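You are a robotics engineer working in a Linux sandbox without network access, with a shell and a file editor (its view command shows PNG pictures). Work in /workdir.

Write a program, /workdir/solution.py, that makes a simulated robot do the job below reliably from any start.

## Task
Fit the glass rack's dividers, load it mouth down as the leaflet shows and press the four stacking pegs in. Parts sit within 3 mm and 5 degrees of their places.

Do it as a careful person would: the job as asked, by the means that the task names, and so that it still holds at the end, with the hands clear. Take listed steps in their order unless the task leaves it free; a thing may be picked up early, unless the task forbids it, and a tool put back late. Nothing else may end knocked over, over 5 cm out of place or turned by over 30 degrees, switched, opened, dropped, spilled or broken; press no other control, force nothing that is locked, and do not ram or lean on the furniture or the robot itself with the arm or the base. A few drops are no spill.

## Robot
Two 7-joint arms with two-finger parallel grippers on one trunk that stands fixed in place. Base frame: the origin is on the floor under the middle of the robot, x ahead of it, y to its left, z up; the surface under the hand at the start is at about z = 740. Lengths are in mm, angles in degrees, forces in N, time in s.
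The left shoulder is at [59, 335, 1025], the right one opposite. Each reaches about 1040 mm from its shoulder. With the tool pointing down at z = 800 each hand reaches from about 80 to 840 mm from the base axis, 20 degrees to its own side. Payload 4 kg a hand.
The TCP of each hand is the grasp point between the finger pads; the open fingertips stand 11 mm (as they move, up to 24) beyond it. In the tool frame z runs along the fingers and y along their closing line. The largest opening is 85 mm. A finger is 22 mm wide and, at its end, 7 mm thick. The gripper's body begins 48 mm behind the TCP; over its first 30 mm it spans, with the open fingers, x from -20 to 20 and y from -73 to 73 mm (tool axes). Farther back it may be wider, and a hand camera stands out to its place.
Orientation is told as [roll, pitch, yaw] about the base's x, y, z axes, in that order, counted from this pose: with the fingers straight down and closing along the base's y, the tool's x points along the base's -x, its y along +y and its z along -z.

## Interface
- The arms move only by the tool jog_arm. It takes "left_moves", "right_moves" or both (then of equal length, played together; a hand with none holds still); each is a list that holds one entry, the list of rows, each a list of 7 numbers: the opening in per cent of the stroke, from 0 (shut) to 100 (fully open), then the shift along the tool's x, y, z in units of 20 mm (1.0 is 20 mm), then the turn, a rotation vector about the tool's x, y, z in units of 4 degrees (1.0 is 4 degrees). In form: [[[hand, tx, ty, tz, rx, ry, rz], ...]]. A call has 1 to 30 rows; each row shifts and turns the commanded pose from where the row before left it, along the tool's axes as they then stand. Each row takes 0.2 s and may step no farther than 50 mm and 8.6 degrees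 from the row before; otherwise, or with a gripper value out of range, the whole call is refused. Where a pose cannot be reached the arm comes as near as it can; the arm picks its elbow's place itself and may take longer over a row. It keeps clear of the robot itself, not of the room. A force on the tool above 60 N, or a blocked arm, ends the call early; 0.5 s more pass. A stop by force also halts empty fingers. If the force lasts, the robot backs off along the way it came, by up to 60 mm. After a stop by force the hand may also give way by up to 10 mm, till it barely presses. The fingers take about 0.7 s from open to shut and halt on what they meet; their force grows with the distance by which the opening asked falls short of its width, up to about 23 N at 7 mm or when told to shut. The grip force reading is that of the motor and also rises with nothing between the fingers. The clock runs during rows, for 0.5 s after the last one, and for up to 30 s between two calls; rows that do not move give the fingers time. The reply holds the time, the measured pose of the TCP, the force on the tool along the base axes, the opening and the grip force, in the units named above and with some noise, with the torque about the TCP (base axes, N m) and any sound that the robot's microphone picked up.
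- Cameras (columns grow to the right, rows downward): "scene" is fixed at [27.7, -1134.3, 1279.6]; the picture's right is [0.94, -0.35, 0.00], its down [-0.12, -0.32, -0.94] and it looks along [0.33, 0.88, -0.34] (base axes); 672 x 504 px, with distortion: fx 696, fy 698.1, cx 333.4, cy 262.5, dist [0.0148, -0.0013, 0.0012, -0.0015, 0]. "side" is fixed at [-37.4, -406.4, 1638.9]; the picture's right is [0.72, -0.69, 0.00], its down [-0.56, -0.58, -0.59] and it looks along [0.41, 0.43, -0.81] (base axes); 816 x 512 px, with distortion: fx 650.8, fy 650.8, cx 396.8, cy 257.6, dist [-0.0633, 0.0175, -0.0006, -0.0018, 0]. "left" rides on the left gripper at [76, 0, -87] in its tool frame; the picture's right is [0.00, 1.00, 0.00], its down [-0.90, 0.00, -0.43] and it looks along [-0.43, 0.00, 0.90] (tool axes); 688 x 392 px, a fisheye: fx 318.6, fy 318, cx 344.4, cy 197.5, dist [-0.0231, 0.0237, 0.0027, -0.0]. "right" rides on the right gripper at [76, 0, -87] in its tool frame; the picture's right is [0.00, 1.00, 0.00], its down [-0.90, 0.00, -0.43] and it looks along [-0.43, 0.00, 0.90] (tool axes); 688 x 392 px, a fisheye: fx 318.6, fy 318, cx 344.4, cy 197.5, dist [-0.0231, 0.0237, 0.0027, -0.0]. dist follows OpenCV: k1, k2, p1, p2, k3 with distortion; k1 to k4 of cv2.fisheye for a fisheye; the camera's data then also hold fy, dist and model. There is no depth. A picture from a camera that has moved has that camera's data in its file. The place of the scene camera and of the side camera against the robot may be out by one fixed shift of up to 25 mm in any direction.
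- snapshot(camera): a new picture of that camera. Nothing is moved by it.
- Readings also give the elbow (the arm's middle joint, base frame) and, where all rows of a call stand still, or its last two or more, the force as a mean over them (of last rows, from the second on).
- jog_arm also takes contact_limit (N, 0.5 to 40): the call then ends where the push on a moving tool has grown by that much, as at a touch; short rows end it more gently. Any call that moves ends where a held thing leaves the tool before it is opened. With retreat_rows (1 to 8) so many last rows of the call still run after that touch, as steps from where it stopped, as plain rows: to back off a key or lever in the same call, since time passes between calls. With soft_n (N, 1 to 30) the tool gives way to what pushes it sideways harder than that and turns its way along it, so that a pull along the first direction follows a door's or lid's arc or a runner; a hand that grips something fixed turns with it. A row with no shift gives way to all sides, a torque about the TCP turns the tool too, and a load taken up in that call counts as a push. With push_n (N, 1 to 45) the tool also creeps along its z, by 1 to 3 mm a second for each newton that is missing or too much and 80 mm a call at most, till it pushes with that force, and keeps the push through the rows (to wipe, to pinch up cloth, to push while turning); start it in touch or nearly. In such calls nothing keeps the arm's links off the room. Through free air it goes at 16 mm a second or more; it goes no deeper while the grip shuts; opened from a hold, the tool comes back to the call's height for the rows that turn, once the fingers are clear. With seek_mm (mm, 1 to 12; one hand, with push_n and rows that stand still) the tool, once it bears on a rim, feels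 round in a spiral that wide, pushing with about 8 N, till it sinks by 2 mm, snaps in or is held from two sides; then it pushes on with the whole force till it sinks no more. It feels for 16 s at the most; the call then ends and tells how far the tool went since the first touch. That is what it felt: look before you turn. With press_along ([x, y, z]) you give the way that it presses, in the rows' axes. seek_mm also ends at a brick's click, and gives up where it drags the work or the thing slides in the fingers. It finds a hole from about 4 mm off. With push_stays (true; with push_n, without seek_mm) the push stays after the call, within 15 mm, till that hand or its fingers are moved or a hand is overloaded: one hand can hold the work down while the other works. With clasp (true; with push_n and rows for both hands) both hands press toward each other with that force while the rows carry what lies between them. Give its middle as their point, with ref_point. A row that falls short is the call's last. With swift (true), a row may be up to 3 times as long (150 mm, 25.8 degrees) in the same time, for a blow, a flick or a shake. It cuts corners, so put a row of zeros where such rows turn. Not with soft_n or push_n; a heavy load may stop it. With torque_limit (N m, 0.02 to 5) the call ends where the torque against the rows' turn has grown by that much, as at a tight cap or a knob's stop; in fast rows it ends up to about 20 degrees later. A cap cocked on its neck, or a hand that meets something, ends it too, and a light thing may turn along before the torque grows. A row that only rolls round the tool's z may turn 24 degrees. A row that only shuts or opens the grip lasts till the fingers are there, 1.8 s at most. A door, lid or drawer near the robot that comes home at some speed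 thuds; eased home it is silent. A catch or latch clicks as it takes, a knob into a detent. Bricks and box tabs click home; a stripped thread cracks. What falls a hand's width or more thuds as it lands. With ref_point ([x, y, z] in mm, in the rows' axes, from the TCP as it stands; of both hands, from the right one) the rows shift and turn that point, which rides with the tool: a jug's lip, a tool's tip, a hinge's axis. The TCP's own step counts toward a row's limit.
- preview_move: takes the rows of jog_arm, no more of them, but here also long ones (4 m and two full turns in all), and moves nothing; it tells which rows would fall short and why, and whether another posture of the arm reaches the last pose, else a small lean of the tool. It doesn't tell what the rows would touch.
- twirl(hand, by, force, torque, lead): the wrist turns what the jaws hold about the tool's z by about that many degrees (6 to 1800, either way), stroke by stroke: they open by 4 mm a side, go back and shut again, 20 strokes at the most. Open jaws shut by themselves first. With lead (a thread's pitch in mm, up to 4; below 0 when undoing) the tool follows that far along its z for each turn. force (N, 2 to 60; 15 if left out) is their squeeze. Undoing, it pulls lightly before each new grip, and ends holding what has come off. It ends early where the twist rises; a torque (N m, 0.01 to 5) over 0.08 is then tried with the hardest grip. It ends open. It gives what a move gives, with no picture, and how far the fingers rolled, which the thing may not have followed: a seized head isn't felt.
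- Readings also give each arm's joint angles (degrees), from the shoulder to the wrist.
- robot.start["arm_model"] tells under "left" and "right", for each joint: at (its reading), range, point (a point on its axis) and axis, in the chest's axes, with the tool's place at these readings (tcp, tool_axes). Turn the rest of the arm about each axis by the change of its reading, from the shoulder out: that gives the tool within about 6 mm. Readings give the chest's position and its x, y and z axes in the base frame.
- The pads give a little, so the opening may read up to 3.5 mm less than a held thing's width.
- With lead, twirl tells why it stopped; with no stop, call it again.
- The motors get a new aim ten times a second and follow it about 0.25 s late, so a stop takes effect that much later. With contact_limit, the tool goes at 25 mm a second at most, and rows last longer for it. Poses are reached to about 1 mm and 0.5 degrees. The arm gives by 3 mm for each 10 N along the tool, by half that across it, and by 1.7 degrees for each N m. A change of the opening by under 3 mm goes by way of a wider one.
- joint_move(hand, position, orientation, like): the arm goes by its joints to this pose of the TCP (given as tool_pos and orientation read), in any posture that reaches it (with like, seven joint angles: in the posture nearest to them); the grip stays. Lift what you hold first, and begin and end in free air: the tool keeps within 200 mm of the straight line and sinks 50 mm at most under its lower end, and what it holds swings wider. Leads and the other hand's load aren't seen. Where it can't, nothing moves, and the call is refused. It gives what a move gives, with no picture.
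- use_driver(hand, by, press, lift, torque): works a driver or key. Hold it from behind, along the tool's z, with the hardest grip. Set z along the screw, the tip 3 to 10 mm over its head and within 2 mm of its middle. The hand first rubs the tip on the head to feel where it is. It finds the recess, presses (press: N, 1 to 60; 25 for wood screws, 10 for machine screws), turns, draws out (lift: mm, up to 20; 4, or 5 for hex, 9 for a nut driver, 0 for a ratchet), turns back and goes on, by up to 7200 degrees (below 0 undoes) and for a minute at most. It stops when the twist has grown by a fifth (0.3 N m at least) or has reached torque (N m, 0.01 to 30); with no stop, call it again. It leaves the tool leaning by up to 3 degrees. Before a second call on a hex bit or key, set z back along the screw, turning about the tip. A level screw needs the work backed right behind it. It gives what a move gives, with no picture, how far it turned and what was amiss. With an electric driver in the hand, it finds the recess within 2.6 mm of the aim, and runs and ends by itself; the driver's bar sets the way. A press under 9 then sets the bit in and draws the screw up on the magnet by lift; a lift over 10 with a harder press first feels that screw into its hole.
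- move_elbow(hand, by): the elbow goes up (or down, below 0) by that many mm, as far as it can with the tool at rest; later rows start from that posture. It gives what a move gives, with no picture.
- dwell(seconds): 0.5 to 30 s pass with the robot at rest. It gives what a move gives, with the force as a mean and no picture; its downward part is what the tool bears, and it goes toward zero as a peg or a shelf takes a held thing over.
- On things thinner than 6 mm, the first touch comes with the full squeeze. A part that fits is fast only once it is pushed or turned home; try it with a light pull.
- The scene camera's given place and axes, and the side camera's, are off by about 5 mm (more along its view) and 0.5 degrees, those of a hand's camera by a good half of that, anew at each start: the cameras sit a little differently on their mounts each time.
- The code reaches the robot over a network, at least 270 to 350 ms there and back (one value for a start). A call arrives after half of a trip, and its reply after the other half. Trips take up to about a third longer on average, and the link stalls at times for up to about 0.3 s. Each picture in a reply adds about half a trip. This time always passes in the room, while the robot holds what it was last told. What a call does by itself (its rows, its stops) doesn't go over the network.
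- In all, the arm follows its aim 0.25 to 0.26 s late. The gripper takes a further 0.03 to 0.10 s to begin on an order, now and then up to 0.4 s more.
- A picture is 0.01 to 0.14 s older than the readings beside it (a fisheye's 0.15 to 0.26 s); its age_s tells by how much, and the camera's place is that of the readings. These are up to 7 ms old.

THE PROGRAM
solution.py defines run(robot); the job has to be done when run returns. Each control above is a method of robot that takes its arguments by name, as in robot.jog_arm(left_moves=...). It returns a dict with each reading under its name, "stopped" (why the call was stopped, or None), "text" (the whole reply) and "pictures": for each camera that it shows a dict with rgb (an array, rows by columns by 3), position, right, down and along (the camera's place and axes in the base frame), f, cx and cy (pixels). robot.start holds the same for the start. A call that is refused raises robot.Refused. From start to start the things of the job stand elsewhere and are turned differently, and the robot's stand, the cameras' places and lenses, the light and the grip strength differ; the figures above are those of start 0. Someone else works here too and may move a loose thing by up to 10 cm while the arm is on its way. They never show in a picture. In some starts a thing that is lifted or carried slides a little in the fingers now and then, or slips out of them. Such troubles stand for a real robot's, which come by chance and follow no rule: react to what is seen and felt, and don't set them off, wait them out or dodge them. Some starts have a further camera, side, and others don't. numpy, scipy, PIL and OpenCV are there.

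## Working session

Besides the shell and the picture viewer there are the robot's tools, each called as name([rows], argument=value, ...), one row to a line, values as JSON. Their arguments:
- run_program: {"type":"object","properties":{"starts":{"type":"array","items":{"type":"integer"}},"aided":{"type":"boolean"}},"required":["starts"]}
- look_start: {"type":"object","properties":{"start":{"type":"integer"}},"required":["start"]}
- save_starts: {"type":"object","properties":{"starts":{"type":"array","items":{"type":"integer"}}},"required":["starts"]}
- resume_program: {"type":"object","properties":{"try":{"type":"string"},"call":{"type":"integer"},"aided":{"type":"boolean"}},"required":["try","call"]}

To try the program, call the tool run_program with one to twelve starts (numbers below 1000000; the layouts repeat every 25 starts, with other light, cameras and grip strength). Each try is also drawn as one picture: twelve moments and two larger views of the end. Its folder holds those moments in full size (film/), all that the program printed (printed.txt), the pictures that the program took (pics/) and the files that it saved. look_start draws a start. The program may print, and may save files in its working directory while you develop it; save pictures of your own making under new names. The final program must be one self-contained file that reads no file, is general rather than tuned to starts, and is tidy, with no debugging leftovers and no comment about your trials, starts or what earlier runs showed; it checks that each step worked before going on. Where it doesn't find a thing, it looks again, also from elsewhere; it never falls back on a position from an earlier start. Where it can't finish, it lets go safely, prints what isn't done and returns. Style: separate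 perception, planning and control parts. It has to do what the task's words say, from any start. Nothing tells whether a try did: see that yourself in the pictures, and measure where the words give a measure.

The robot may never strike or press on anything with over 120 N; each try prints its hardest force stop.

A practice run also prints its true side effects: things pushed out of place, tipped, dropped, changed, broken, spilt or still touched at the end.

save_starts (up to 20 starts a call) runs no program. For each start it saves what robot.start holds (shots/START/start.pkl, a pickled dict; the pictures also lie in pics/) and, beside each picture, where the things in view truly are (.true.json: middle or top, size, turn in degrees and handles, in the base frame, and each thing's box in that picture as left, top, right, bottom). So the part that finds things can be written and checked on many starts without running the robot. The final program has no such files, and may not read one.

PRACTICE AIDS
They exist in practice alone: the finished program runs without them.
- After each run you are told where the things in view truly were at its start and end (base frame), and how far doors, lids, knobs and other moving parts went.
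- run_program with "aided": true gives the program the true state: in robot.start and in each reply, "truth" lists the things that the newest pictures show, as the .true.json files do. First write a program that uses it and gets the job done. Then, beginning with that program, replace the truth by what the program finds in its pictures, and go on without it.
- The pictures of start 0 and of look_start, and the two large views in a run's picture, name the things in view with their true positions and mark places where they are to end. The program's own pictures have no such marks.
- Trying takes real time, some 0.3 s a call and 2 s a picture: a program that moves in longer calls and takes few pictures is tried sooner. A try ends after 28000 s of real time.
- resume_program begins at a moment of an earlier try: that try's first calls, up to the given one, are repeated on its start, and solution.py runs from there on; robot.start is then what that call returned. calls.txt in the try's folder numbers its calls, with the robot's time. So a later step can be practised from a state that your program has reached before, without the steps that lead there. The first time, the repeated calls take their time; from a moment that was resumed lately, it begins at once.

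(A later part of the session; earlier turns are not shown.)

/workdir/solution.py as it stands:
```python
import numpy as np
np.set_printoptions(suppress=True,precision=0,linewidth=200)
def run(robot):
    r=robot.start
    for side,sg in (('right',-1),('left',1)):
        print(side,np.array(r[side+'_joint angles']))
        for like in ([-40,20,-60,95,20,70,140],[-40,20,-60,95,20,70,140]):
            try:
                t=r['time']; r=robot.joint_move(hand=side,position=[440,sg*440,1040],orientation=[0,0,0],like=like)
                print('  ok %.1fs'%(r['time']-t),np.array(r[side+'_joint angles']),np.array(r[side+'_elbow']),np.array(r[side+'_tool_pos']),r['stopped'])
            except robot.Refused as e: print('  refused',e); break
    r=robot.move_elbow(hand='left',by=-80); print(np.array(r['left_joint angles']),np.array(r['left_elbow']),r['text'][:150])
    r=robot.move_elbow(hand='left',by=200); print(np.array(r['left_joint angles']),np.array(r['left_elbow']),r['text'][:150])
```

View /tmp/m.png

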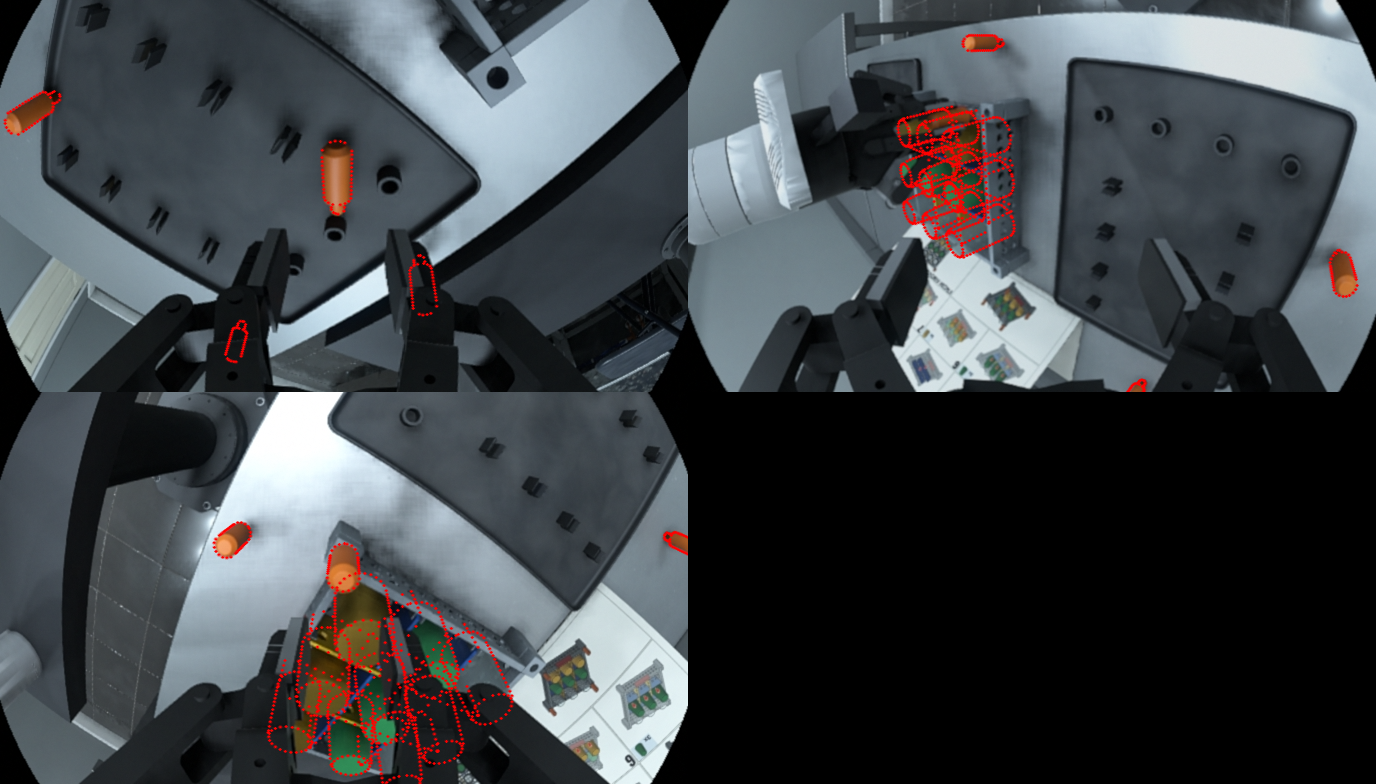

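```bash
cd /workdir; wc -l src/*; cat dev/build.sh; cat src/00_head.py
```

```text
  301 src/00_head.py
  145 src/10_camera.py
  163 src/20_rack.py
  277 src/30_parts.py
   68 src/35_leaflet.py
  121 src/40_scene.py
  288 src/50_plan.py
  165 src/60_arm.py
  465 src/70_job.py
 1993 total
#!/bin/bash
# build.sh            -> clean solution ; build.sh debug [extra.py] -> with logging
cd /workdir
if [ "$1" = debug ]; then cat src/*.py dev/debug.py $2 > solution.py; else cat src/*.py > solution.py; fi
python3 -c "import ast;ast.parse(open('/workdir/solution.py').read())"
"""Fit a glass rack's dividers, load its glasses mouth down and press its stacking pegs in.

Lengths are in mm and angles in degrees, in the robot's base frame unless a name says otherwise.
The file has four parts: what is known of the parts and the hand, perception, planning, control.
"""
import itertools
from contextlib import suppress
from dataclasses import dataclass
from functools import cached_property, lru_cache

import cv2
import numpy as np
from scipy.optimize import least_squares
from scipy.spatial.transform import Rotation

# ======================================================================================
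# The parts, the hand and small geometric helpers
# ======================================================================================

TABLE = 740.0
TRAY = 4.0

# The rack's own frame: the origin is under its middle, x points away from the red tag, z up.
RACK_INNER = 97.7
RACK_OUTER = 104.2
RACK_FLOOR = 6.0
RACK_WALL = 60.1
RACK_TOP = 60.3
RACK_HALF = 118.2
POST = 108.0
POST_HOLE = 5.1
GUIDE = 33.0
CELL = 66.0
TAG_HALF = 40.0

DIVIDER_HALF = 96.5
DIVIDER_THICK = 3.2
DIVIDER_HEIGHT = 54.0
DIVIDER_CHAMFER = 2.8

# Outlines of the round parts as (height over the lower end, radius); glasses stand mouth down.
OUTLINE = {
    "clear": ((0.0, 26.1), (84.0, 21.0), (88.0, 19.0)),
    "green": ((0.0, 26.6), (78.2, 20.5), (82.3, 18.7)),
    "brass": ((0.0, 24.0), (72.5, 21.8), (76.0, 20.6)),
    "peg": ((0.0, 3.6), (1.5, 4.8), (14.0, 4.8), (14.0, 9.5), (50.5, 9.5), (55.0, 6.3)),
}
PIN = 14.0

# The leaflet's page: x to the reader's right from its middle, y up its slope from the table.
PAGE_HALF = 210.0
PAGE_FOOT, PAGE_TOP = 8.0, 307.0
PAGE_SLOPE = 60.0
PAGE_PLAN = (100.2, 51.0)
PAGE_CELL = 19.3

GLASSES = ("clear", "green", "brass")
DIVIDERS = ("blue", "yellow")
COUNT = {"blue": 2, "yellow": 2, "clear": 3, "green": 3, "brass": 3, "peg": 4}
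NAMES = {"blue": "blue divider", "yellow": "yellow divider", "clear": "tasting glass",
         "green": "green beaker", "brass": "brass measure", "peg": "stacking peg"}
HUES = {"peg": (10, 28), "brass": (36, 60), "yellow": (36, 60), "green": (125, 155), "blue": (210, 232)}

EX, EY, EZ = np.eye(3)
TOOL_DOWN = np.diag([-1.0, 1.0, -1.0])
CAMERA_ON_TOOL = np.array([76.0, 0.0, -87.0])
STROKE = 85.0


def unit(v):
    v = np.asarray(v, float)
    return v / np.maximum(np.linalg.norm(v, axis=-1, keepdims=True), 1e-12)


def turn(axis, degrees):
    return Rotation.from_rotvec(unit(axis) * degrees, degrees=True).as_matrix()


def from_rotvec(degrees):
    return Rotation.from_rotvec(degrees, degrees=True).as_matrix()


def to_rotvec(matrix):
    return Rotation.from_matrix(matrix).as_rotvec(degrees=True)


def wrap(degrees, period=360.0):
    return (degrees + period / 2) % period - period / 2


def heading(v):
    return float(np.degrees(np.arctan2(v[1], v[0])))


def angle_between(a, b):
    return float(np.degrees(np.arccos(np.clip(unit(a) @ unit(b), -1, 1))))


def tool_axes(yaw, lean=0.0):
    """The tool pointing down, turned by yaw; with lean its fingers tip away from its camera."""
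    return turn(EZ, yaw) @ turn(EY, -lean) @ TOOL_DOWN


def axes_around(z):
    """Right-handed axes whose third one is z; where z leans, the second one is level."""
    z = unit(z)
    y = unit(np.cross(z, EZ if abs(z[2]) < 0.99 else EX))
    return np.column_stack([np.cross(y, z), y, z])


@dataclass
class Pose:
    p: np.ndarray
    R: np.ndarray

    def __matmul__(self, other):
        return Pose(self.p + self.R @ other.p, self.R @ other.R)

    def inverse(self):
        return Pose(-self.R.T @ self.p, self.R.T)

    def apply(self, points):
        return np.asarray(points, float) @ self.R.T + self.p

    def local(self, points):
        return (np.asarray(points, float) - self.p) @ self.R

    def shifted(self, by):
        return Pose(self.p + np.asarray(by, float), self.R)

    @property
    def yaw(self):
        return heading(self.R[:, 0])


def level_pose(x, y, z, yaw):
    return Pose(np.array([x, y, z], float), turn(EZ, yaw))


@dataclass(eq=False)
class Part:
    """A divider, glass or peg. Its frame: the origin at its lower end, z up as it is to sit, x along a divider."""
    kind: str
    pose: Pose
    fit: float = 0.0

    @property
    def axis(self):
        return self.pose.R[:, 2]

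    @property
    def height(self):
        return height_of(self.kind)

    @property
    def middle(self):
        return self.pose.apply([0, 0, self.height / 2])

    @property
    def tilt(self):
        return angle_between(self.axis, EZ)

    @property
    def block(self):
        return Block.spanning(self.pose, (-DIVIDER_HALF, DIVIDER_HALF), (-DIVIDER_THICK / 2, DIVIDER_THICK / 2),
                              (0, DIVIDER_HEIGHT))

    def surface(self):
        """Points spread over its skin."""
        if self.kind in DIVIDERS:
            return self.pose.apply(box_corners(np.linspace(-DIVIDER_HALF, DIVIDER_HALF, 25), (0,),
                                               np.linspace(0, DIVIDER_HEIGHT, 4)))
        heights = np.linspace(0, self.height, 7)
        return self.pose.apply(np.vstack([circle(12) * radius_of(self.kind, h) + h * EZ for h in heights]))

    def distance(self, points):
        if self.kind in DIVIDERS:
            return self.block.distance(points)
        q = self.pose.local(points)
        beside = np.hypot(q[..., 0], q[..., 1]) - radius_of(self.kind, q[..., 2])
        beyond = np.abs(q[..., 2] - self.height / 2) - self.height / 2
        return np.hypot(np.maximum(beside, 0), np.maximum(beyond, 0)) + np.minimum(np.maximum(beside, beyond), 0)


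@dataclass(eq=False)
class Block:
    pose: Pose
    half: np.ndarray

    @staticmethod
    def spanning(frame, *spans):
        return Block(Pose(frame.apply(np.mean(spans, axis=1)), frame.R), np.ptp(spans, axis=1) / 2)

    def distance(self, points):
        q = np.abs(self.pose.local(points)) - self.half
        return np.linalg.norm(np.maximum(q, 0), axis=-1) + np.minimum(q.max(axis=-1), 0)


@dataclass(eq=False)
class Leaflet:
    """The leaflet on its stand. Its frame: the origin under the middle of its foot, x away from the reader."""
    pose: Pose

    @property
    def page(self):
        slope = turn(EY, -PAGE_SLOPE) @ EX
        return self.pose @ Pose(np.zeros(3), np.column_stack([-EY, slope, np.cross(-EY, slope)]))

    def distance(self, points):
        q, top = self.pose.local(points), PAGE_TOP * turn(EY, -PAGE_SLOPE) @ EX
        return np.maximum.reduce([self.page.local(points)[..., 2], np.abs(q[..., 1]) - PAGE_HALF, -q[..., 0],
                                  q[..., 0] - top[0] - 10, q[..., 2] - top[2]]) - 3


def rack_blocks(rack):
    post = (2 * POST - RACK_HALF, RACK_HALF)
    blocks = [Block.spanning(rack, (-RACK_INNER, RACK_INNER), (-RACK_INNER, RACK_INNER), (0, RACK_FLOOR))]
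    for quarter in range(4):
        frame = rack @ level_pose(0, 0, 0, 90 * quarter)
        blocks += [Block.spanning(frame, (RACK_INNER, RACK_OUTER), (-POST, POST), (0, RACK_WALL)),
                   Block.spanning(frame, post, post, (0, RACK_TOP))]
    return blocks


def clearance(obstacles, points, radii=0.0, enough=30.0):
    """The least gap between balls at these points and the obstacles, as far as it is under enough."""
    middle = (points.min(axis=0) + points.max(axis=0)) / 2
    extent = np.max(np.linalg.norm(points - middle, axis=1) + radii)
    for obstacle in obstacles:
        if obstacle.distance(middle) - extent < enough:
            enough = min(enough, float(np.min(obstacle.distance(points) - radii)))
    return enough


def height_of(kind):
    return DIVIDER_HEIGHT if kind in DIVIDERS else OUTLINE[kind][-1][0]


def radius_of(kind, height):
    return np.interp(height, *zip(*OUTLINE[kind]))


def circle(count):
    angles = np.arange(count) * 2 * np.pi / count
    return np.column_stack([np.cos(angles), np.sin(angles), 0 * angles])


def box_corners(xs, ys, zs):
    return np.array(list(itertools.product(xs, ys, zs)), float)


def finger_joint(opening):
    """Where a finger's inner joint stands in the tool's y and z at this opening."""
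    y = opening / 2 + 7.5
    return y, -77.5 + np.sqrt(57.5 ** 2 - (y - 13.2) ** 2)


def fingertip(opening):
    """How far the fingertips stand beyond the TCP at this opening."""
    return finger_joint(opening)[1] + 44.5


def finger_parts(opening):
    """The corners of the convex pieces of both fingers and the palm, in the tool's frame."""
    y, z = finger_joint(opening)
    gap = opening / 2
    swing = np.radians(38.4 - 45.8 * opening / STROKE)
    crank = 30.6 + 31.8 * np.cos(swing), -83.5 + 31.8 * np.sin(swing)

    def link(half, a, b, radius=6.0):
        return np.vstack([box_corners((-half, half), (c[0] - radius, c[0] + radius),
                                      (c[1] - radius, c[1] + radius)) for c in (a, b)])

    finger = [box_corners((-11, 11), (gap, gap + 7), (z + 7, z + 44.5)),
              np.vstack([box_corners((-8, 8), (gap + 7, gap + 13), (z + 37,)),
                         box_corners((-8, 8), (gap + 7, gap + 17), (z + 5,))]),
              link(13.5, (y, z), (y + 18, z - 6.5)),
              link(19.5, (13.2, -77.5), (y, z)),
              link(8.0, crank, (y + 18, z - 6.5))]
    palm = box_corners((-20, 20), (-42, 42), (-95, -68))
    return finger + [part * [1, -1, 1] for part in finger] + [palm]


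def body_balls():
    """The hand behind its fingers, with its camera and wrist, as balls (x, y, z, radius) in the tool's frame."""
    wrist = [(0, 0, z, 46) for z in np.arange(-125.0, -340, -25)]
    camera = [(x, y, -102, 21) for x in (45, 66, 86) for y in (-10, 10)]
    housing = [(45, y, -195, 32) for y in (-25, 0, 25)]
    return np.array(wrist + camera + housing, float)


@lru_cache(maxsize=None)
def hand_balls(opening):
    """The whole hand at this opening, as balls (x, y, z, radius) in the tool's frame."""
    shares = np.linspace(0, 1, 7)[:, None]
    points = np.vstack([a + shares * (b - a) for part in finger_parts(opening)
                        for a, b in itertools.combinations(part, 2)])
    points = points[np.argsort(-np.abs(points) @ (1, 1, 0), kind="stable")]
    cell = np.where(points[:, 2:] > -20, 3.0, 9.0)
    points = points[np.unique(np.hstack([np.floor(points / cell), cell]), axis=0, return_index=True)[1]]
    return np.vstack([np.column_stack([points, np.zeros(len(points))]), body_balls()])
```

```bash
cd /workdir; cat src/40_scene.py src/50_plan.py
```

```text
# ---- What is known of the scene

@dataclass(eq=False)
class Place:
    """Where a part belongs and, once it is there, how it truly sits; both in the rack's frame."""
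    kind: str
    pose: Pose
    filled: Pose = None

    def error(self, part):
        """How far a part is off the place: sideways and upward in mm, and its turn in degrees."""
        shift = part.middle - Part(self.kind, self.pose).middle
        twist = wrap(part.pose.yaw - self.pose.yaw, 180) if self.kind in DIVIDERS else 0.0
        return np.hypot(*shift[:2]), shift[2], np.hypot(part.tilt, twist)

    def holds(self, part):
        aside, up, turned = self.error(part)
        return part.fit > FAINT_FIT and aside < 2.4 and up < (1.6 if self.kind == "peg" else 2.6) and turned < 3.5

    def stands_proud(self, part):
        aside, up, turned = self.error(part)
        return self.kind not in GLASSES and part.fit > FAINT_FIT and up > 1.0 and aside < 4 and turned < 12


def rack_places(plan):
    """All places in the order of the leaflet's steps."""
    places = [Place("blue", level_pose(x, 0, RACK_FLOOR, 90)) for x in (GUIDE, -GUIDE)]
    places += [Place("yellow", level_pose(0, y, RACK_FLOOR, 0)) for y in (GUIDE, -GUIDE)]
    places += [Place(kind, level_pose(*cell, RACK_FLOOR, 0)) for kind in GLASSES for cell in plan if plan[cell] == kind]
    return places + [Place("peg", level_pose(x, y, RACK_TOP - PIN, 0)) for x in (POST, -POST) for y in (POST, -POST)]


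class Scene:
    """The rack, the leaflet and the parts, kept up to date from the pictures."""

    def __init__(self):
        self.rack = None
        self.leaflet = None
        self.places = []
        self.loose = []
        self.mirages = []
        self.stands = []

    def seated(self, but=None):
        return [Part(place.kind, self.rack @ place.filled) for place in self.places if place.filled and place is not but]

    def things(self, but=None):
        return [part for part in self.loose if part is not but] + self.seated(but)

    def obstacles(self, but=None):
        return (self.things(but) + (rack_blocks(self.rack) if self.rack else [])
                + ([self.leaflet] if self.leaflet else []))

    def missing(self, kind):
        return COUNT[kind] - sum(part.kind == kind for part in self.things())

    def over_rack(self, point, margin=0.0):
        return np.abs(self.rack.local(point)[:2]).max() < RACK_OUTER + margin

    def follow_rack(self, views, hiding=()):
        """Finds the rack where it was, or else wherever it has been moved to; tells whether it did."""
        for reaches in ((3, 2, 2), (9, 6, 4, 2.5, 2)):
            rack, share = fit_rack(views, self.rack, self.things() + list(hiding), reaches)
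            if share > RACK_FIT:
                self.rack = rack
                return True
        rack = search_rack(views)
        rack = face_tag(views, rack) or level_pose(*rack.p, self.rack.yaw + wrap(rack.yaw - self.rack.yaw, 90))
        carried = [Part(place.kind, rack @ place.filled) for place in self.places if place.filled]
        rack, share = fit_rack(views, rack, self.loose + carried + list(hiding), (9, 6, 4, 2.5, 2))
        if share > RACK_FIT:
            self.rack = rack
        return share > RACK_FIT

    def has_room(self, part):
        inner = part.middle + 0.6 * (part.surface() - part.middle)
        return (clearance(self.obstacles(), inner) > -1.0
                and all(kind != part.kind or np.linalg.norm(spot - part.middle) > 10 for kind, spot in self.mirages))

    def discover(self, views, kind, centre, reach):
        """Adds the parts of this kind that the views show near the centre and that are still missing."""
        if self.missing(kind) <= 0:
            return
        inside = Block.spanning(self.rack, (-POST, POST), (-POST, POST), (0, RACK_WALL))
        taken = self.obstacles() + [inside] * (kind == "clear")
        found = find_standing(views, kind, centre, reach, taken)
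        if kind == "peg" or (kind in GLASSES and np.max(reach) < 260
                             and sum(p.fit > SURE_FIT and self.has_room(p) for p in found) < self.missing(kind)):
            found += find_lying(views, kind, centre, reach, taken)
        for part in sorted(found, key=lambda p: -p.fit):
            if self.missing(kind) > 0 and self.has_room(part):
                part = refit(views, part, self.obstacles())
                if part.fit > GOOD_FIT:
                    self.loose.append(part)

    def recheck(self, views, centre, reach):
        """Looks whether the loose parts near the centre are still there, and where those that aren't have gone."""
        for part in list(self.loose):
            others = self.obstacles(but=part)
            if part.distance(centre) > reach or not in_sight(views, part, others):
                continue
            seen = refit(views, part, others)
            if seen.fit > GOOD_FIT:
                part.pose, part.fit = seen.pose, seen.fit
            else:
                self.loose.remove(part)
        for kind in ("green", "brass", "peg", "blue", "yellow", "clear"):
            self.discover(views, kind, centre, reach + 20)

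    def measure(self, views, place):
        """The part that sits at a place as the views show it, in the rack's frame."""
        guess = Part(place.kind, self.rack @ (place.filled or place.pose))
        spread = (1, 1, 1.5, 0.3, 0.7, 0.7) if place.kind in DIVIDERS else (4, 4, 1, 0.7, 0.7, 0)
        if place.kind == "peg":
            spread = (0.7, 0.7, 4, 1.5, 1.5, 0)
        others = self.obstacles(but=place)
        part = max((fit_part(views, guess, spread, Pose(guess.middle, guess.pose.R), others, reaches)
                    for reaches in ((3, 2.5, 2), (10, 6, 4, 2.5, 2))), key=lambda p: p.fit)
        return Part(part.kind, self.rack.inverse() @ part.pose, part.fit)


# ======================================================================================
# Planning
# ======================================================================================

SIDES = {"left": 1, "right": -1}
HIGH_HOVER, LOW_HOVER = 90.0, 42.0


def hand_angles(side, R):
    """The tool's lean as a level rotation vector, and its yaw counted within what this arm's wrist turns through."""
    axis = np.cross(-EZ, R[:, 2])
    lean = unit(axis) * angle_between(-EZ, R[:, 2])
    middle = 135.0 * SIDES[side]
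    return np.array([lean[0], lean[1], middle + wrap(heading(from_rotvec(-lean) @ R @ -EX) - middle)])


def path_through(side, waypoints, step, turn_step=8.4):
    """Poses along straight lines through the waypoints, no more than a step apart, each waypoint twice."""
    poses = []
    for a, b in zip(waypoints, waypoints[1:]):
        first, last = hand_angles(side, a.R), hand_angles(side, b.R)
        change = np.hypot(*(last - first)[:2]) + abs(last[2] - first[2])
        count = int(max(1, np.ceil(np.linalg.norm(b.p - a.p) / step), np.ceil(change / turn_step)))
        poses += poses[-1:]
        for share in np.arange(1, count + 1) / count:
            x, y, yaw = first + share * (last - first)
            poses.append(Pose(a.p + share * (b.p - a.p), from_rotvec([x, y, 0]) @ tool_axes(yaw)))
    return poses


def backed(tool, by):
    return tool.shifted(-by * tool.R[:, 2])


def raised(tool, by):
    return tool.shifted(by * EZ)


def entry_height(kind):
    """How far over its seat a part is held while the cameras check it."""
    return PIN + 16 if kind == "peg" else DIVIDER_HEIGHT + 18


def grip_width(kind):
    return DIVIDER_THICK if kind in DIVIDERS else 19.0 if kind == "peg" else 45.0


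def release_opening(kind):
    return grip_width(kind) + (8 if kind in GLASSES else 11)


def finger_floor(part):
    """How low the fingertips may go beside a part: clear of the trays' fittings, unless it lies among them."""
    return TABLE + 24 if part.tilt < 20 else min(part.surface()[:, 2].min() + 1.0, TABLE + 24)


def turns_of(kind):
    """The turns about its upright that leave a part looking the same."""
    return [level_pose(0, 0, 0, yaw) for yaw in range(0, 360, 180 if kind in DIVIDERS else 15)]


def grips_for(part):
    """Ways to hold a part, the best first: their cost, and the tool's pose in the part's frame."""
    kind, upright = part.kind, part.tilt < 20
    rows = []
    if kind in DIVIDERS:
        for lean, along in itertools.product((0, 15, -15, 30, -30), (-10, 0, 10, -17, 17, -52, 52, -66, 66, -80, 80)):
            rows.append((abs(lean) + 0.3 * abs(along + 6), lean, [along, 0, 40], 12))
    else:
        height = 37 if kind == "peg" else 68 if upright else part.height - 20
        for lean, sign in itertools.product(range(0, 46, 15) if upright else range(30, 151, 15), (1, -1)):
            cos, sin = np.cos(np.radians(lean)), np.sin(np.radians(lean))
            past = (7.5 - 11 * abs(cos)) / sin if kind == "peg" and not upright else 12.0
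            cost = lean if upright else 25 + 0.4 * min(abs(lean - 55), abs(lean - 100) + 10) + 20 * abs(cos) ** 6
            if lean or sign > 0:
                rows.append((cost, sign * lean, [0, 0, height - 0.5 * (12 - past) * cos], past))
    tip = fingertip(grip_width(kind))
    return [(cost, backed(Pose(np.array(point, float), tool_axes(0, lean)), tip - past))
            for cost, lean, point, past in sorted(rows, key=lambda row: row[0])]


@dataclass
class Fetch:
    """A plan to pick a part up: which hand holds it how, and where it could then go."""
    cost: float
    side: str
    part: Part
    grip: Pose
    opening: float
    end: Pose

    @property
    def tool(self):
        return self.part.pose @ self.grip


class Planner:
    """Chooses grips, ways and viewpoints that are within reach and keep the hands clear of things."""

    def __init__(self, scene, start):
        self.scene = scene
        self.shoulder, self.span, self.wrist = {}, {}, {}
        chest = Pose(np.array(start["chest position"], float), np.array(start["chest axes"], float).T)
        for side in SIDES:
            model = start["arm_model"][side]
            shoulder, elbow, wrist = np.array(model["point"], float)[[1, 3, 5]]
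            self.shoulder[side] = chest.apply(shoulder)
            self.span[side] = np.linalg.norm(elbow - shoulder) + np.linalg.norm(wrist - elbow)
            self.wrist[side] = np.linalg.norm(model["tcp"] - wrist)
        self.random = np.random.default_rng(0)
        self.daring = 0.0

    def whim(self):
        """A random cost that makes plans differ after setbacks."""
        return self.daring * self.random.random()

    def strain(self, side, *tools):
        """0 where the arm reaches all these poses at ease, more near its limits, infinite beyond them."""
        worst = 0.0
        for tool in tools:
            arm = backed(tool, self.wrist[side]).p - self.shoulder[side]
            length = np.linalg.norm(arm)
            bend = angle_between(arm, tool.R[:, 2]) - 0.7 * np.degrees(np.arccos(min(length / self.span[side], 1)))
            yaw = SIDES[side] * hand_angles(side, tool.R)[2]
            spare = min(self.span[side] - 8 - length, length - 255, 3 * (108 - bend), 3 * (yaw + 40), 3 * (300 - yaw))
            worst = max(worst, np.inf if spare < 0 else 0.5 * (25 - spare))
        return worst

    @staticmethod
    def room(tools, opening, obstacles, floor=TABLE + 24):
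        """The hand's least clearance in these poses; its fingertips may go down to the floor."""
        balls = hand_balls(round(opening))
        lowest = np.where(balls[:, 2] > -15, floor, TABLE + 24) + balls[:, 3]
        least = 10.0
        for tool in tools:
            points = tool.apply(balls[:, :3])
            if (points[:, 2] < lowest).any():
                return -1.0
            for group in (balls[:, 2] > -60, balls[:, 2] <= -60):
                least = clearance(obstacles, points[group], balls[group, 3], least)
            if least < 0:
                break
        return least

    def pick_room(self, part, tool, opening, but=None):
        sweep = [tool] + [way(tool, by) for by in (20, LOW_HOVER, HIGH_HOVER) for way in (backed, raised)]
        return self.room(sweep if tool.R[2, 2] > -0.99 else sweep[::2], opening, self.scene.obstacles(but or part),
                         finger_floor(part))

    def best_few(self, options, room_of, count=3):
        """Of (cost, *rest) options the few cheapest, a lack of room counted in; those without room are left out."""
        kept = []
        for cost, *rest in sorted((option for option in options if np.isfinite(option[0])), key=lambda o: o[0]):
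            if len(kept) >= count and cost > kept[count - 1][0]:
                break
            room = room_of(*rest)
            if room > 1.0:
                kept = sorted(kept + [(cost + 60 / room - 6, *rest)], key=lambda option: option[0])
        return kept[:count]

    def turn_cost(self, side, a, b):
        return 0.06 * np.abs(hand_angles(side, a.R) - hand_angles(side, b.R)).sum() + self.whim()

    def seats(self, side, kind, in_hand, targets, coming_from, but=None):
        """Ways to set a held part at one of the targets: cost, the target's index and the part's pose there."""
        options, rise = [], entry_height(kind)
        for index, target in enumerate(targets):
            near_first = 0.03 * (500 - np.linalg.norm(target.p[:2] - self.shoulder[side][:2]))
            for spin in turns_of(kind):
                tool = target @ spin @ in_hand.inverse()
                if tool.R[2, 2] > 0.05 or abs(tool.R[2, 1]) > 0.3:
                    continue
                cost = self.strain(side, tool, raised(tool, rise + 25)) + self.turn_cost(side, coming_from, tool)
                options.append((cost + near_first + 0.03 * SIDES[side] * target.p[1], index, target @ spin))
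        obstacles = self.scene.obstacles(but)

        def room_of(_, seat):
            tool = seat @ in_hand.inverse()
            sweep = [raised(tool, by) for by in (0, 20, rise, HIGH_HOVER)]
            return self.room(sweep, release_opening(kind), obstacles, finger_floor(Part(kind, seat)))

        return self.best_few(options, room_of)

    def fetches(self, part, targets, hands, but=None, enough=6):
        """Plans to pick a part up such that it can be set at one of the targets, the best first."""
        plans = []
        for (grip_cost, grip), side in itertools.product(grips_for(part), SIDES):
            if len(plans) >= enough and (enough == 1 or grip_cost > plans[enough - 1].cost):
                break
            options = []
            for spin, (extra, gap) in itertools.product(turns_of(part.kind), ((0, 21), (6, 11))):
                tool = part.pose @ spin @ grip
                if tool.R[2, 2] < -0.45 and (part.tilt < 20 or abs(tool.R[2, 1]) < 0.3):
                    cost = self.strain(side, tool, backed(tool, HIGH_HOVER), raised(tool, HIGH_HOVER))
                    options.append((cost + extra + self.turn_cost(side, hands[side], tool), spin @ grip,
                                    grip_width(part.kind) + gap))
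            picks = self.best_few(options, lambda held, opening: self.pick_room(part, part.pose @ held, opening, but), 2)
            if not picks:
                continue
            across = 0.2 * max(0.0, -SIDES[side] * (part.middle[1] - self.scene.rack.p[1]))
            ends = self.seats(side, part.kind, grip.inverse(), targets, part.pose @ picks[0][1], but or part)
            plans += [Fetch(grip_cost + across + cost + end_cost, side, part, held, opening, seat @ grip)
                      for (cost, held, opening), (end_cost, _, seat) in itertools.product(picks, ends[:2])]
            plans.sort(key=lambda plan: plan.cost)
        return plans

    def route(self, side, start, goal, opening, load=None, others=()):
        """Waypoints that lead up, across and down to the goal, as low as is safe; None if there are none."""
        balls = np.vstack([hand_balls(round(opening))[::5], body_balls()])
        if load is not None:
            balls = np.vstack([balls, np.column_stack([load, np.zeros(len(load))])])
        tall = list(others) + ([self.scene.leaflet] if self.scene.leaflet else [])
        low = [obstacle for obstacle in self.scene.obstacles() if obstacle is not self.scene.leaflet]
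        lane = self.scene.leaflet.pose.p[0] - 190 if self.scene.leaflet else 450.0
        inner = [Pose(np.array([min(tool.p[0], lane), *tool.p[1:]]), tool.R) for tool in (start, goal)]
        shapes = ([start, goal], [start, Pose(goal.p, start.R), goal], [start, Pose(start.p, goal.R), goal],
                  [start, inner[0], goal], [start, inner[1], goal], [start, *inner, goal])
        for z in np.arange(max(start.p[2], goal.p[2]), 1120, 12.0):
            for shape in shapes:
                across = [Pose(np.array([*tool.p[:2], z]), tool.R) for tool in shape]
                tools = across[:1] + path_through(side, across, 20.0)
                points = np.vstack([tool.apply(balls[:, :3]) for tool in tools])
                radii = np.tile(balls[:, 3], len(tools))
                under = points[:, 2] - radii < TABLE + 170
                if (np.min(points[:, 2] - radii) > TABLE + 36 and clearance(tall, points, radii, 5) >= 2
                        and (not under.any() or clearance(low, points[under], radii[under], 15) >= 14)
                        and np.isfinite(self.strain(side, *tools[1::3]))):
                    return across + [goal]
        return None

    def viewpoints(self, side, point, now, distance=300.0):
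        """Poses from which a hand's camera looks down on a point, the best first."""
        options = []
        for yaw, lean in itertools.product(range(0, 360, 30), (0, 15, -15, -30, 30)):
            R = tool_axes(yaw, lean)
            sight = R @ turn(EY, -14) @ EZ
            tool = Pose(point - distance * sight - R @ CAMERA_ON_TOOL, R)
            options.append((self.strain(side, tool) + self.turn_cost(side, now, tool) + 0.3 * abs(lean + 5), tool))
        obstacles = self.scene.obstacles()
        return [tool for _, tool in self.best_few(options, lambda tool: self.room([tool], STROKE, obstacles))]

    def lookouts(self, side, part, now, avoid):
        """Poses from which the idle hand's camera sees a part over the rack from aside, the best first."""
        options = []
        for swing, distance in itertools.product(range(-30, 61, 10), (330, 370, 420)):
            away = turn(EZ, SIDES[side] * (90 + swing)) @ EX
            R = from_rotvec(42 * np.cross(EZ, away)) @ tool_axes(SIDES[side] * swing)
            sight = R @ turn(EY, -12) @ turn(EX, 14 * SIDES[side]) @ EZ
            tool = Pose(part.middle - distance * sight - R @ CAMERA_ON_TOOL, R)
            edge_on = abs(unit(sight * [1, 1, 0]) @ part.pose.R[:, 0]) if part.kind in DIVIDERS else 0
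            cost = 0.1 * (distance - 330) + 0.05 * abs(swing) + 40 * edge_on ** 6 + 0.03 * np.linalg.norm(tool.p - now.p)
            options.append((self.strain(side, tool) + cost + self.whim(), tool))
        obstacles = self.scene.obstacles() + list(avoid)
        return [tool for _, tool in self.best_few(options, lambda tool: self.room([tool], STROKE, obstacles) - 5)]

    def pushes(self, part, point):
        """Sides and poses in which shut fingertips touch this point on a part's top, the best first."""
        options = []
        for side, yaw, lean in itertools.product(SIDES, range(0, 360, 15), (0, 15, -15)):
            tool = backed(Pose(point, tool_axes(part.pose.yaw + yaw, lean)), fingertip(0))
            across = 30 * abs(tool.R[:, 0] @ part.pose.R[:, 0]) if part.kind in DIVIDERS else 0
            options.append((self.strain(side, tool, raised(tool, HIGH_HOVER)) + abs(lean) + across
                            + self.turn_cost(side, Pose(point, TOOL_DOWN), tool), side, tool))
        obstacles = [obstacle for obstacle in self.scene.obstacles() if obstacle.distance(point) > 8]
        found = self.best_few(options, lambda _, tool: self.room([raised(tool, by) for by in (-3, 30)], 0, obstacles), 6)
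        return [option[1:] for option in found]

    def stopovers(self, part, targets, hands):
        """Poses on free, level spots at which a part can be put down so as to get a better grip on it."""
        kind, others = part.kind, self.scene.obstacles(but=part)
        spots = [spot for spot in self.scene.stands if clearance(others, np.array([spot + 25 * EZ]), enough=60) > 48]
        spots.sort(key=lambda spot: np.linalg.norm(spot - part.middle) + 2 * abs(spot[0] - 500) + 5 * self.whim())
        low, high = (radius_of(kind, h) for h in (0.3 * part.height, 0.9 * part.height)) if kind not in DIVIDERS else (0, 0)
        poses = []
        for spot in spots[:3]:
            upright = [Pose(spot, np.eye(3))]
            if kind != "peg" or part.tilt < 20:
                poses += upright
            if kind not in DIVIDERS and part.tilt >= 20 and targets:
                for yaw in (180, 120, 240, 60, 300):
                    axis = unit(turn(EZ, yaw) @ EX * 0.6 * part.height + (high - low) * EZ)
                    middle = spot + radius_of(kind, part.height / 2) * EZ
                    lying = Part(kind, Pose(middle - axis * part.height / 2, axes_around(axis)))
                    if self.fetches(lying, targets if kind == "peg" else upright, hands, but=part, enough=1):
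                        poses.append(lying.pose)
        return poses
```

```bash
cd /workdir; cat src/60_arm.py
```

```text
# ======================================================================================
# Control
# ======================================================================================

ARM_SPRING = 1.2  # N for each mm that a pressing hand stays behind its aim
PEG_PUSH = 20.0


class Setback(Exception):
    """A step did not work out; the job takes stock and tries again."""


class Arm:
    """One arm: moves its hand along straight lines, works its fingers and takes its pictures."""

    def __init__(self, robot, side, readings):
        self.robot, self.side, self.readings = robot, side, readings
        self.mount = np.zeros(9)
        self.aim = self.pose
        self.asked = self.opening
        self.other = None

    def read(self, name):
        return self.readings[f"{self.side}_{name}"]

    @property
    def pose(self):
        angles = Rotation.from_euler("xyz", self.read("orientation"), degrees=True)
        return Pose(self.read("tool_pos") + self.mount[6:], angles.as_matrix() @ TOOL_DOWN)

    @property
    def opening(self):
        return float(self.read("grip_width"))

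    @property
    def force(self):
        return np.array(self.read("ft_force"), float)

    @property
    def pressing(self):
        return np.linalg.norm(self.force) > 3

    @property
    def stopped(self):
        return self.readings.get("stopped") or ""

    @property
    def heard(self):
        return str(self.readings.get("heard") or "")

    def set_mount(self, mount):
        self.aim = self.aim.shifted(mount[6:] - self.mount[6:])
        self.mount = mount

    def _rows(self, poses):
        hand = float(np.clip(100 * self.asked / STROKE, 0, 100))
        return [[hand, *(a.local(b.p) / 20).tolist(), *(to_rotvec(a.R.T @ b.R) / 4).tolist()]
                for a, b in zip([self.aim, *poses], poses)]

    def _jog(self, poses, **options):
        reply = self.robot.jog_arm(**{f"{self.side}_moves": [self._rows(poses)]}, **options)
        self.readings.clear()
        self.readings.update(reply)
        self.aim = poses[-1]
        shift, rotation = self.pose.p - self.aim.p, to_rotvec(self.aim.R.T @ self.pose.R)
        astray = np.linalg.norm(shift) > 6 or np.linalg.norm(rotation) > 1.5
        if self.stopped or "push_n" in options or (astray and not self.pressing):
            self.aim = self.pose
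        elif not self.pressing:
            self.aim = Pose(self.aim.p + 0.4 * shift, self.aim.R @ from_rotvec(0.4 * rotation))

    def can_pass(self, waypoints):
        """Asks the robot whether the arm would reach all along this way."""
        poses = path_through(self.side, [self.aim, *waypoints], 400.0, 75.0)
        poses = [b for a, b in zip([None, *poses], poses) if a is not b]
        try:
            reply = self.robot.preview_move(**{f"{self.side}_moves": [self._rows(poses[:30])]})
        except self.robot.Refused:
            return True
        return "fall short" not in reply["text"]

    def move(self, *waypoints, step=40.0, **options):
        """Goes through the waypoints; tells whether the hand got there without a stop."""
        kept = [self.aim]
        for pose in waypoints[:-1]:
            if np.linalg.norm(pose.p - kept[-1].p) > 2 or np.linalg.norm(to_rotvec(pose.R.T @ kept[-1].R)) > 1:
                kept.append(pose)
        poses = path_through(self.side, kept + [waypoints[-1]], step)
        poses += poses[-1:]
        for first in range(0, len(poses), 30):
            self._jog(poses[first:first + 30], **options)
            goal = poses[first:first + 30][-1]
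            if (self.stopped or np.linalg.norm(self.pose.p - goal.p) > 6
                    or np.linalg.norm(to_rotvec(goal.R.T @ self.pose.R)) > 3):
                return False
        return True

    def nudge(self, goal, **options):
        """Moves by the difference between the goal and the hand's measured pose."""
        pose = self.pose
        return self.move(Pose(self.aim.p + goal.p - pose.p, goal.R @ pose.R.T @ self.aim.R), **options)

    def settle(self, goal, within=0.5, tries=3):
        """Trims the hand's pose by small moves until it is within so many mm of the goal, sideways."""
        for _ in range(tries):
            shift, rotation = goal.p - self.pose.p, to_rotvec(self.pose.R.T @ goal.R)
            if np.linalg.norm(shift[:2]) < within and abs(shift[2]) < 1.5 and np.linalg.norm(rotation) < 0.5:
                break
            if not self.nudge(goal):
                break

    def feel_to(self, goal, limit, slack):
        """Goes slowly to the goal or to a touch; gives the mm still to go. A touch over slack mm early is tried again."""
        way = unit(goal.p - self.pose.p)
        left = (goal.p - self.pose.p) @ way
        for _ in range(4):
            self.nudge(goal, step=5.0, contact_limit=limit)
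            before, left = left, (goal.p - self.pose.p) @ way
            if left < slack or before - left < 1.5 or "left the tool" in self.stopped:
                break
        return float(left)

    def press(self, force, most):
        """Presses straight down until the force is reached or the hand has sunk by most mm, then eases off."""
        start, sounds = self.pose.p[2], ""
        for _ in range(3):
            missing, left = force - self.force[2], most - (start - self.pose.p[2])
            if missing < 3 or left < 0.5:
                break
            self.move(raised(self.aim, -missing / ARM_SPRING - min(left, 8)), step=5.0, contact_limit=float(missing))
            sounds += self.heard
            if self.stopped:
                break
        self.ease()
        return sounds

    def ease(self):
        """Takes the push off whatever the hand presses on."""
        if self.pressing:
            self.move(self.pose, step=10.0)

    def seek(self, direction, force, width):
        """Presses along a direction and feels round for a hole."""
        self._jog([self.aim] * 3, push_n=force, seek_mm=width, press_along=(direction @ self.aim.R).tolist())

    def grip(self, opening):
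        self.asked = opening
        self._jog([self.aim] * 2)

    def block(self, tool=None):
        """Boxes round the hand and its camera, for the other hand to keep clear of."""
        tool = tool or self.pose
        return [Block.spanning(tool, (-60, 85), (-85, 85), (-380, 35)),
                Block.spanning(tool, (0, 120), (-45, 45), (-140, -65))]

    def view(self, picture):
        solids = [arm.pose.apply(part) for arm in (self, self.other) for part in finger_parts(arm.opening)]
        ball = np.vstack([np.eye(3), -np.eye(3), unit(box_corners(*[(-1, 1)] * 3))]) * 1.15
        solids += [self.other.pose.apply(b[:3] + b[3] * ball) for b in body_balls()]
        return View(picture, solids, self.mount)

    def look(self):
        return self.view(self.robot.snapshot(camera=self.side)["pictures"][self.side])
```

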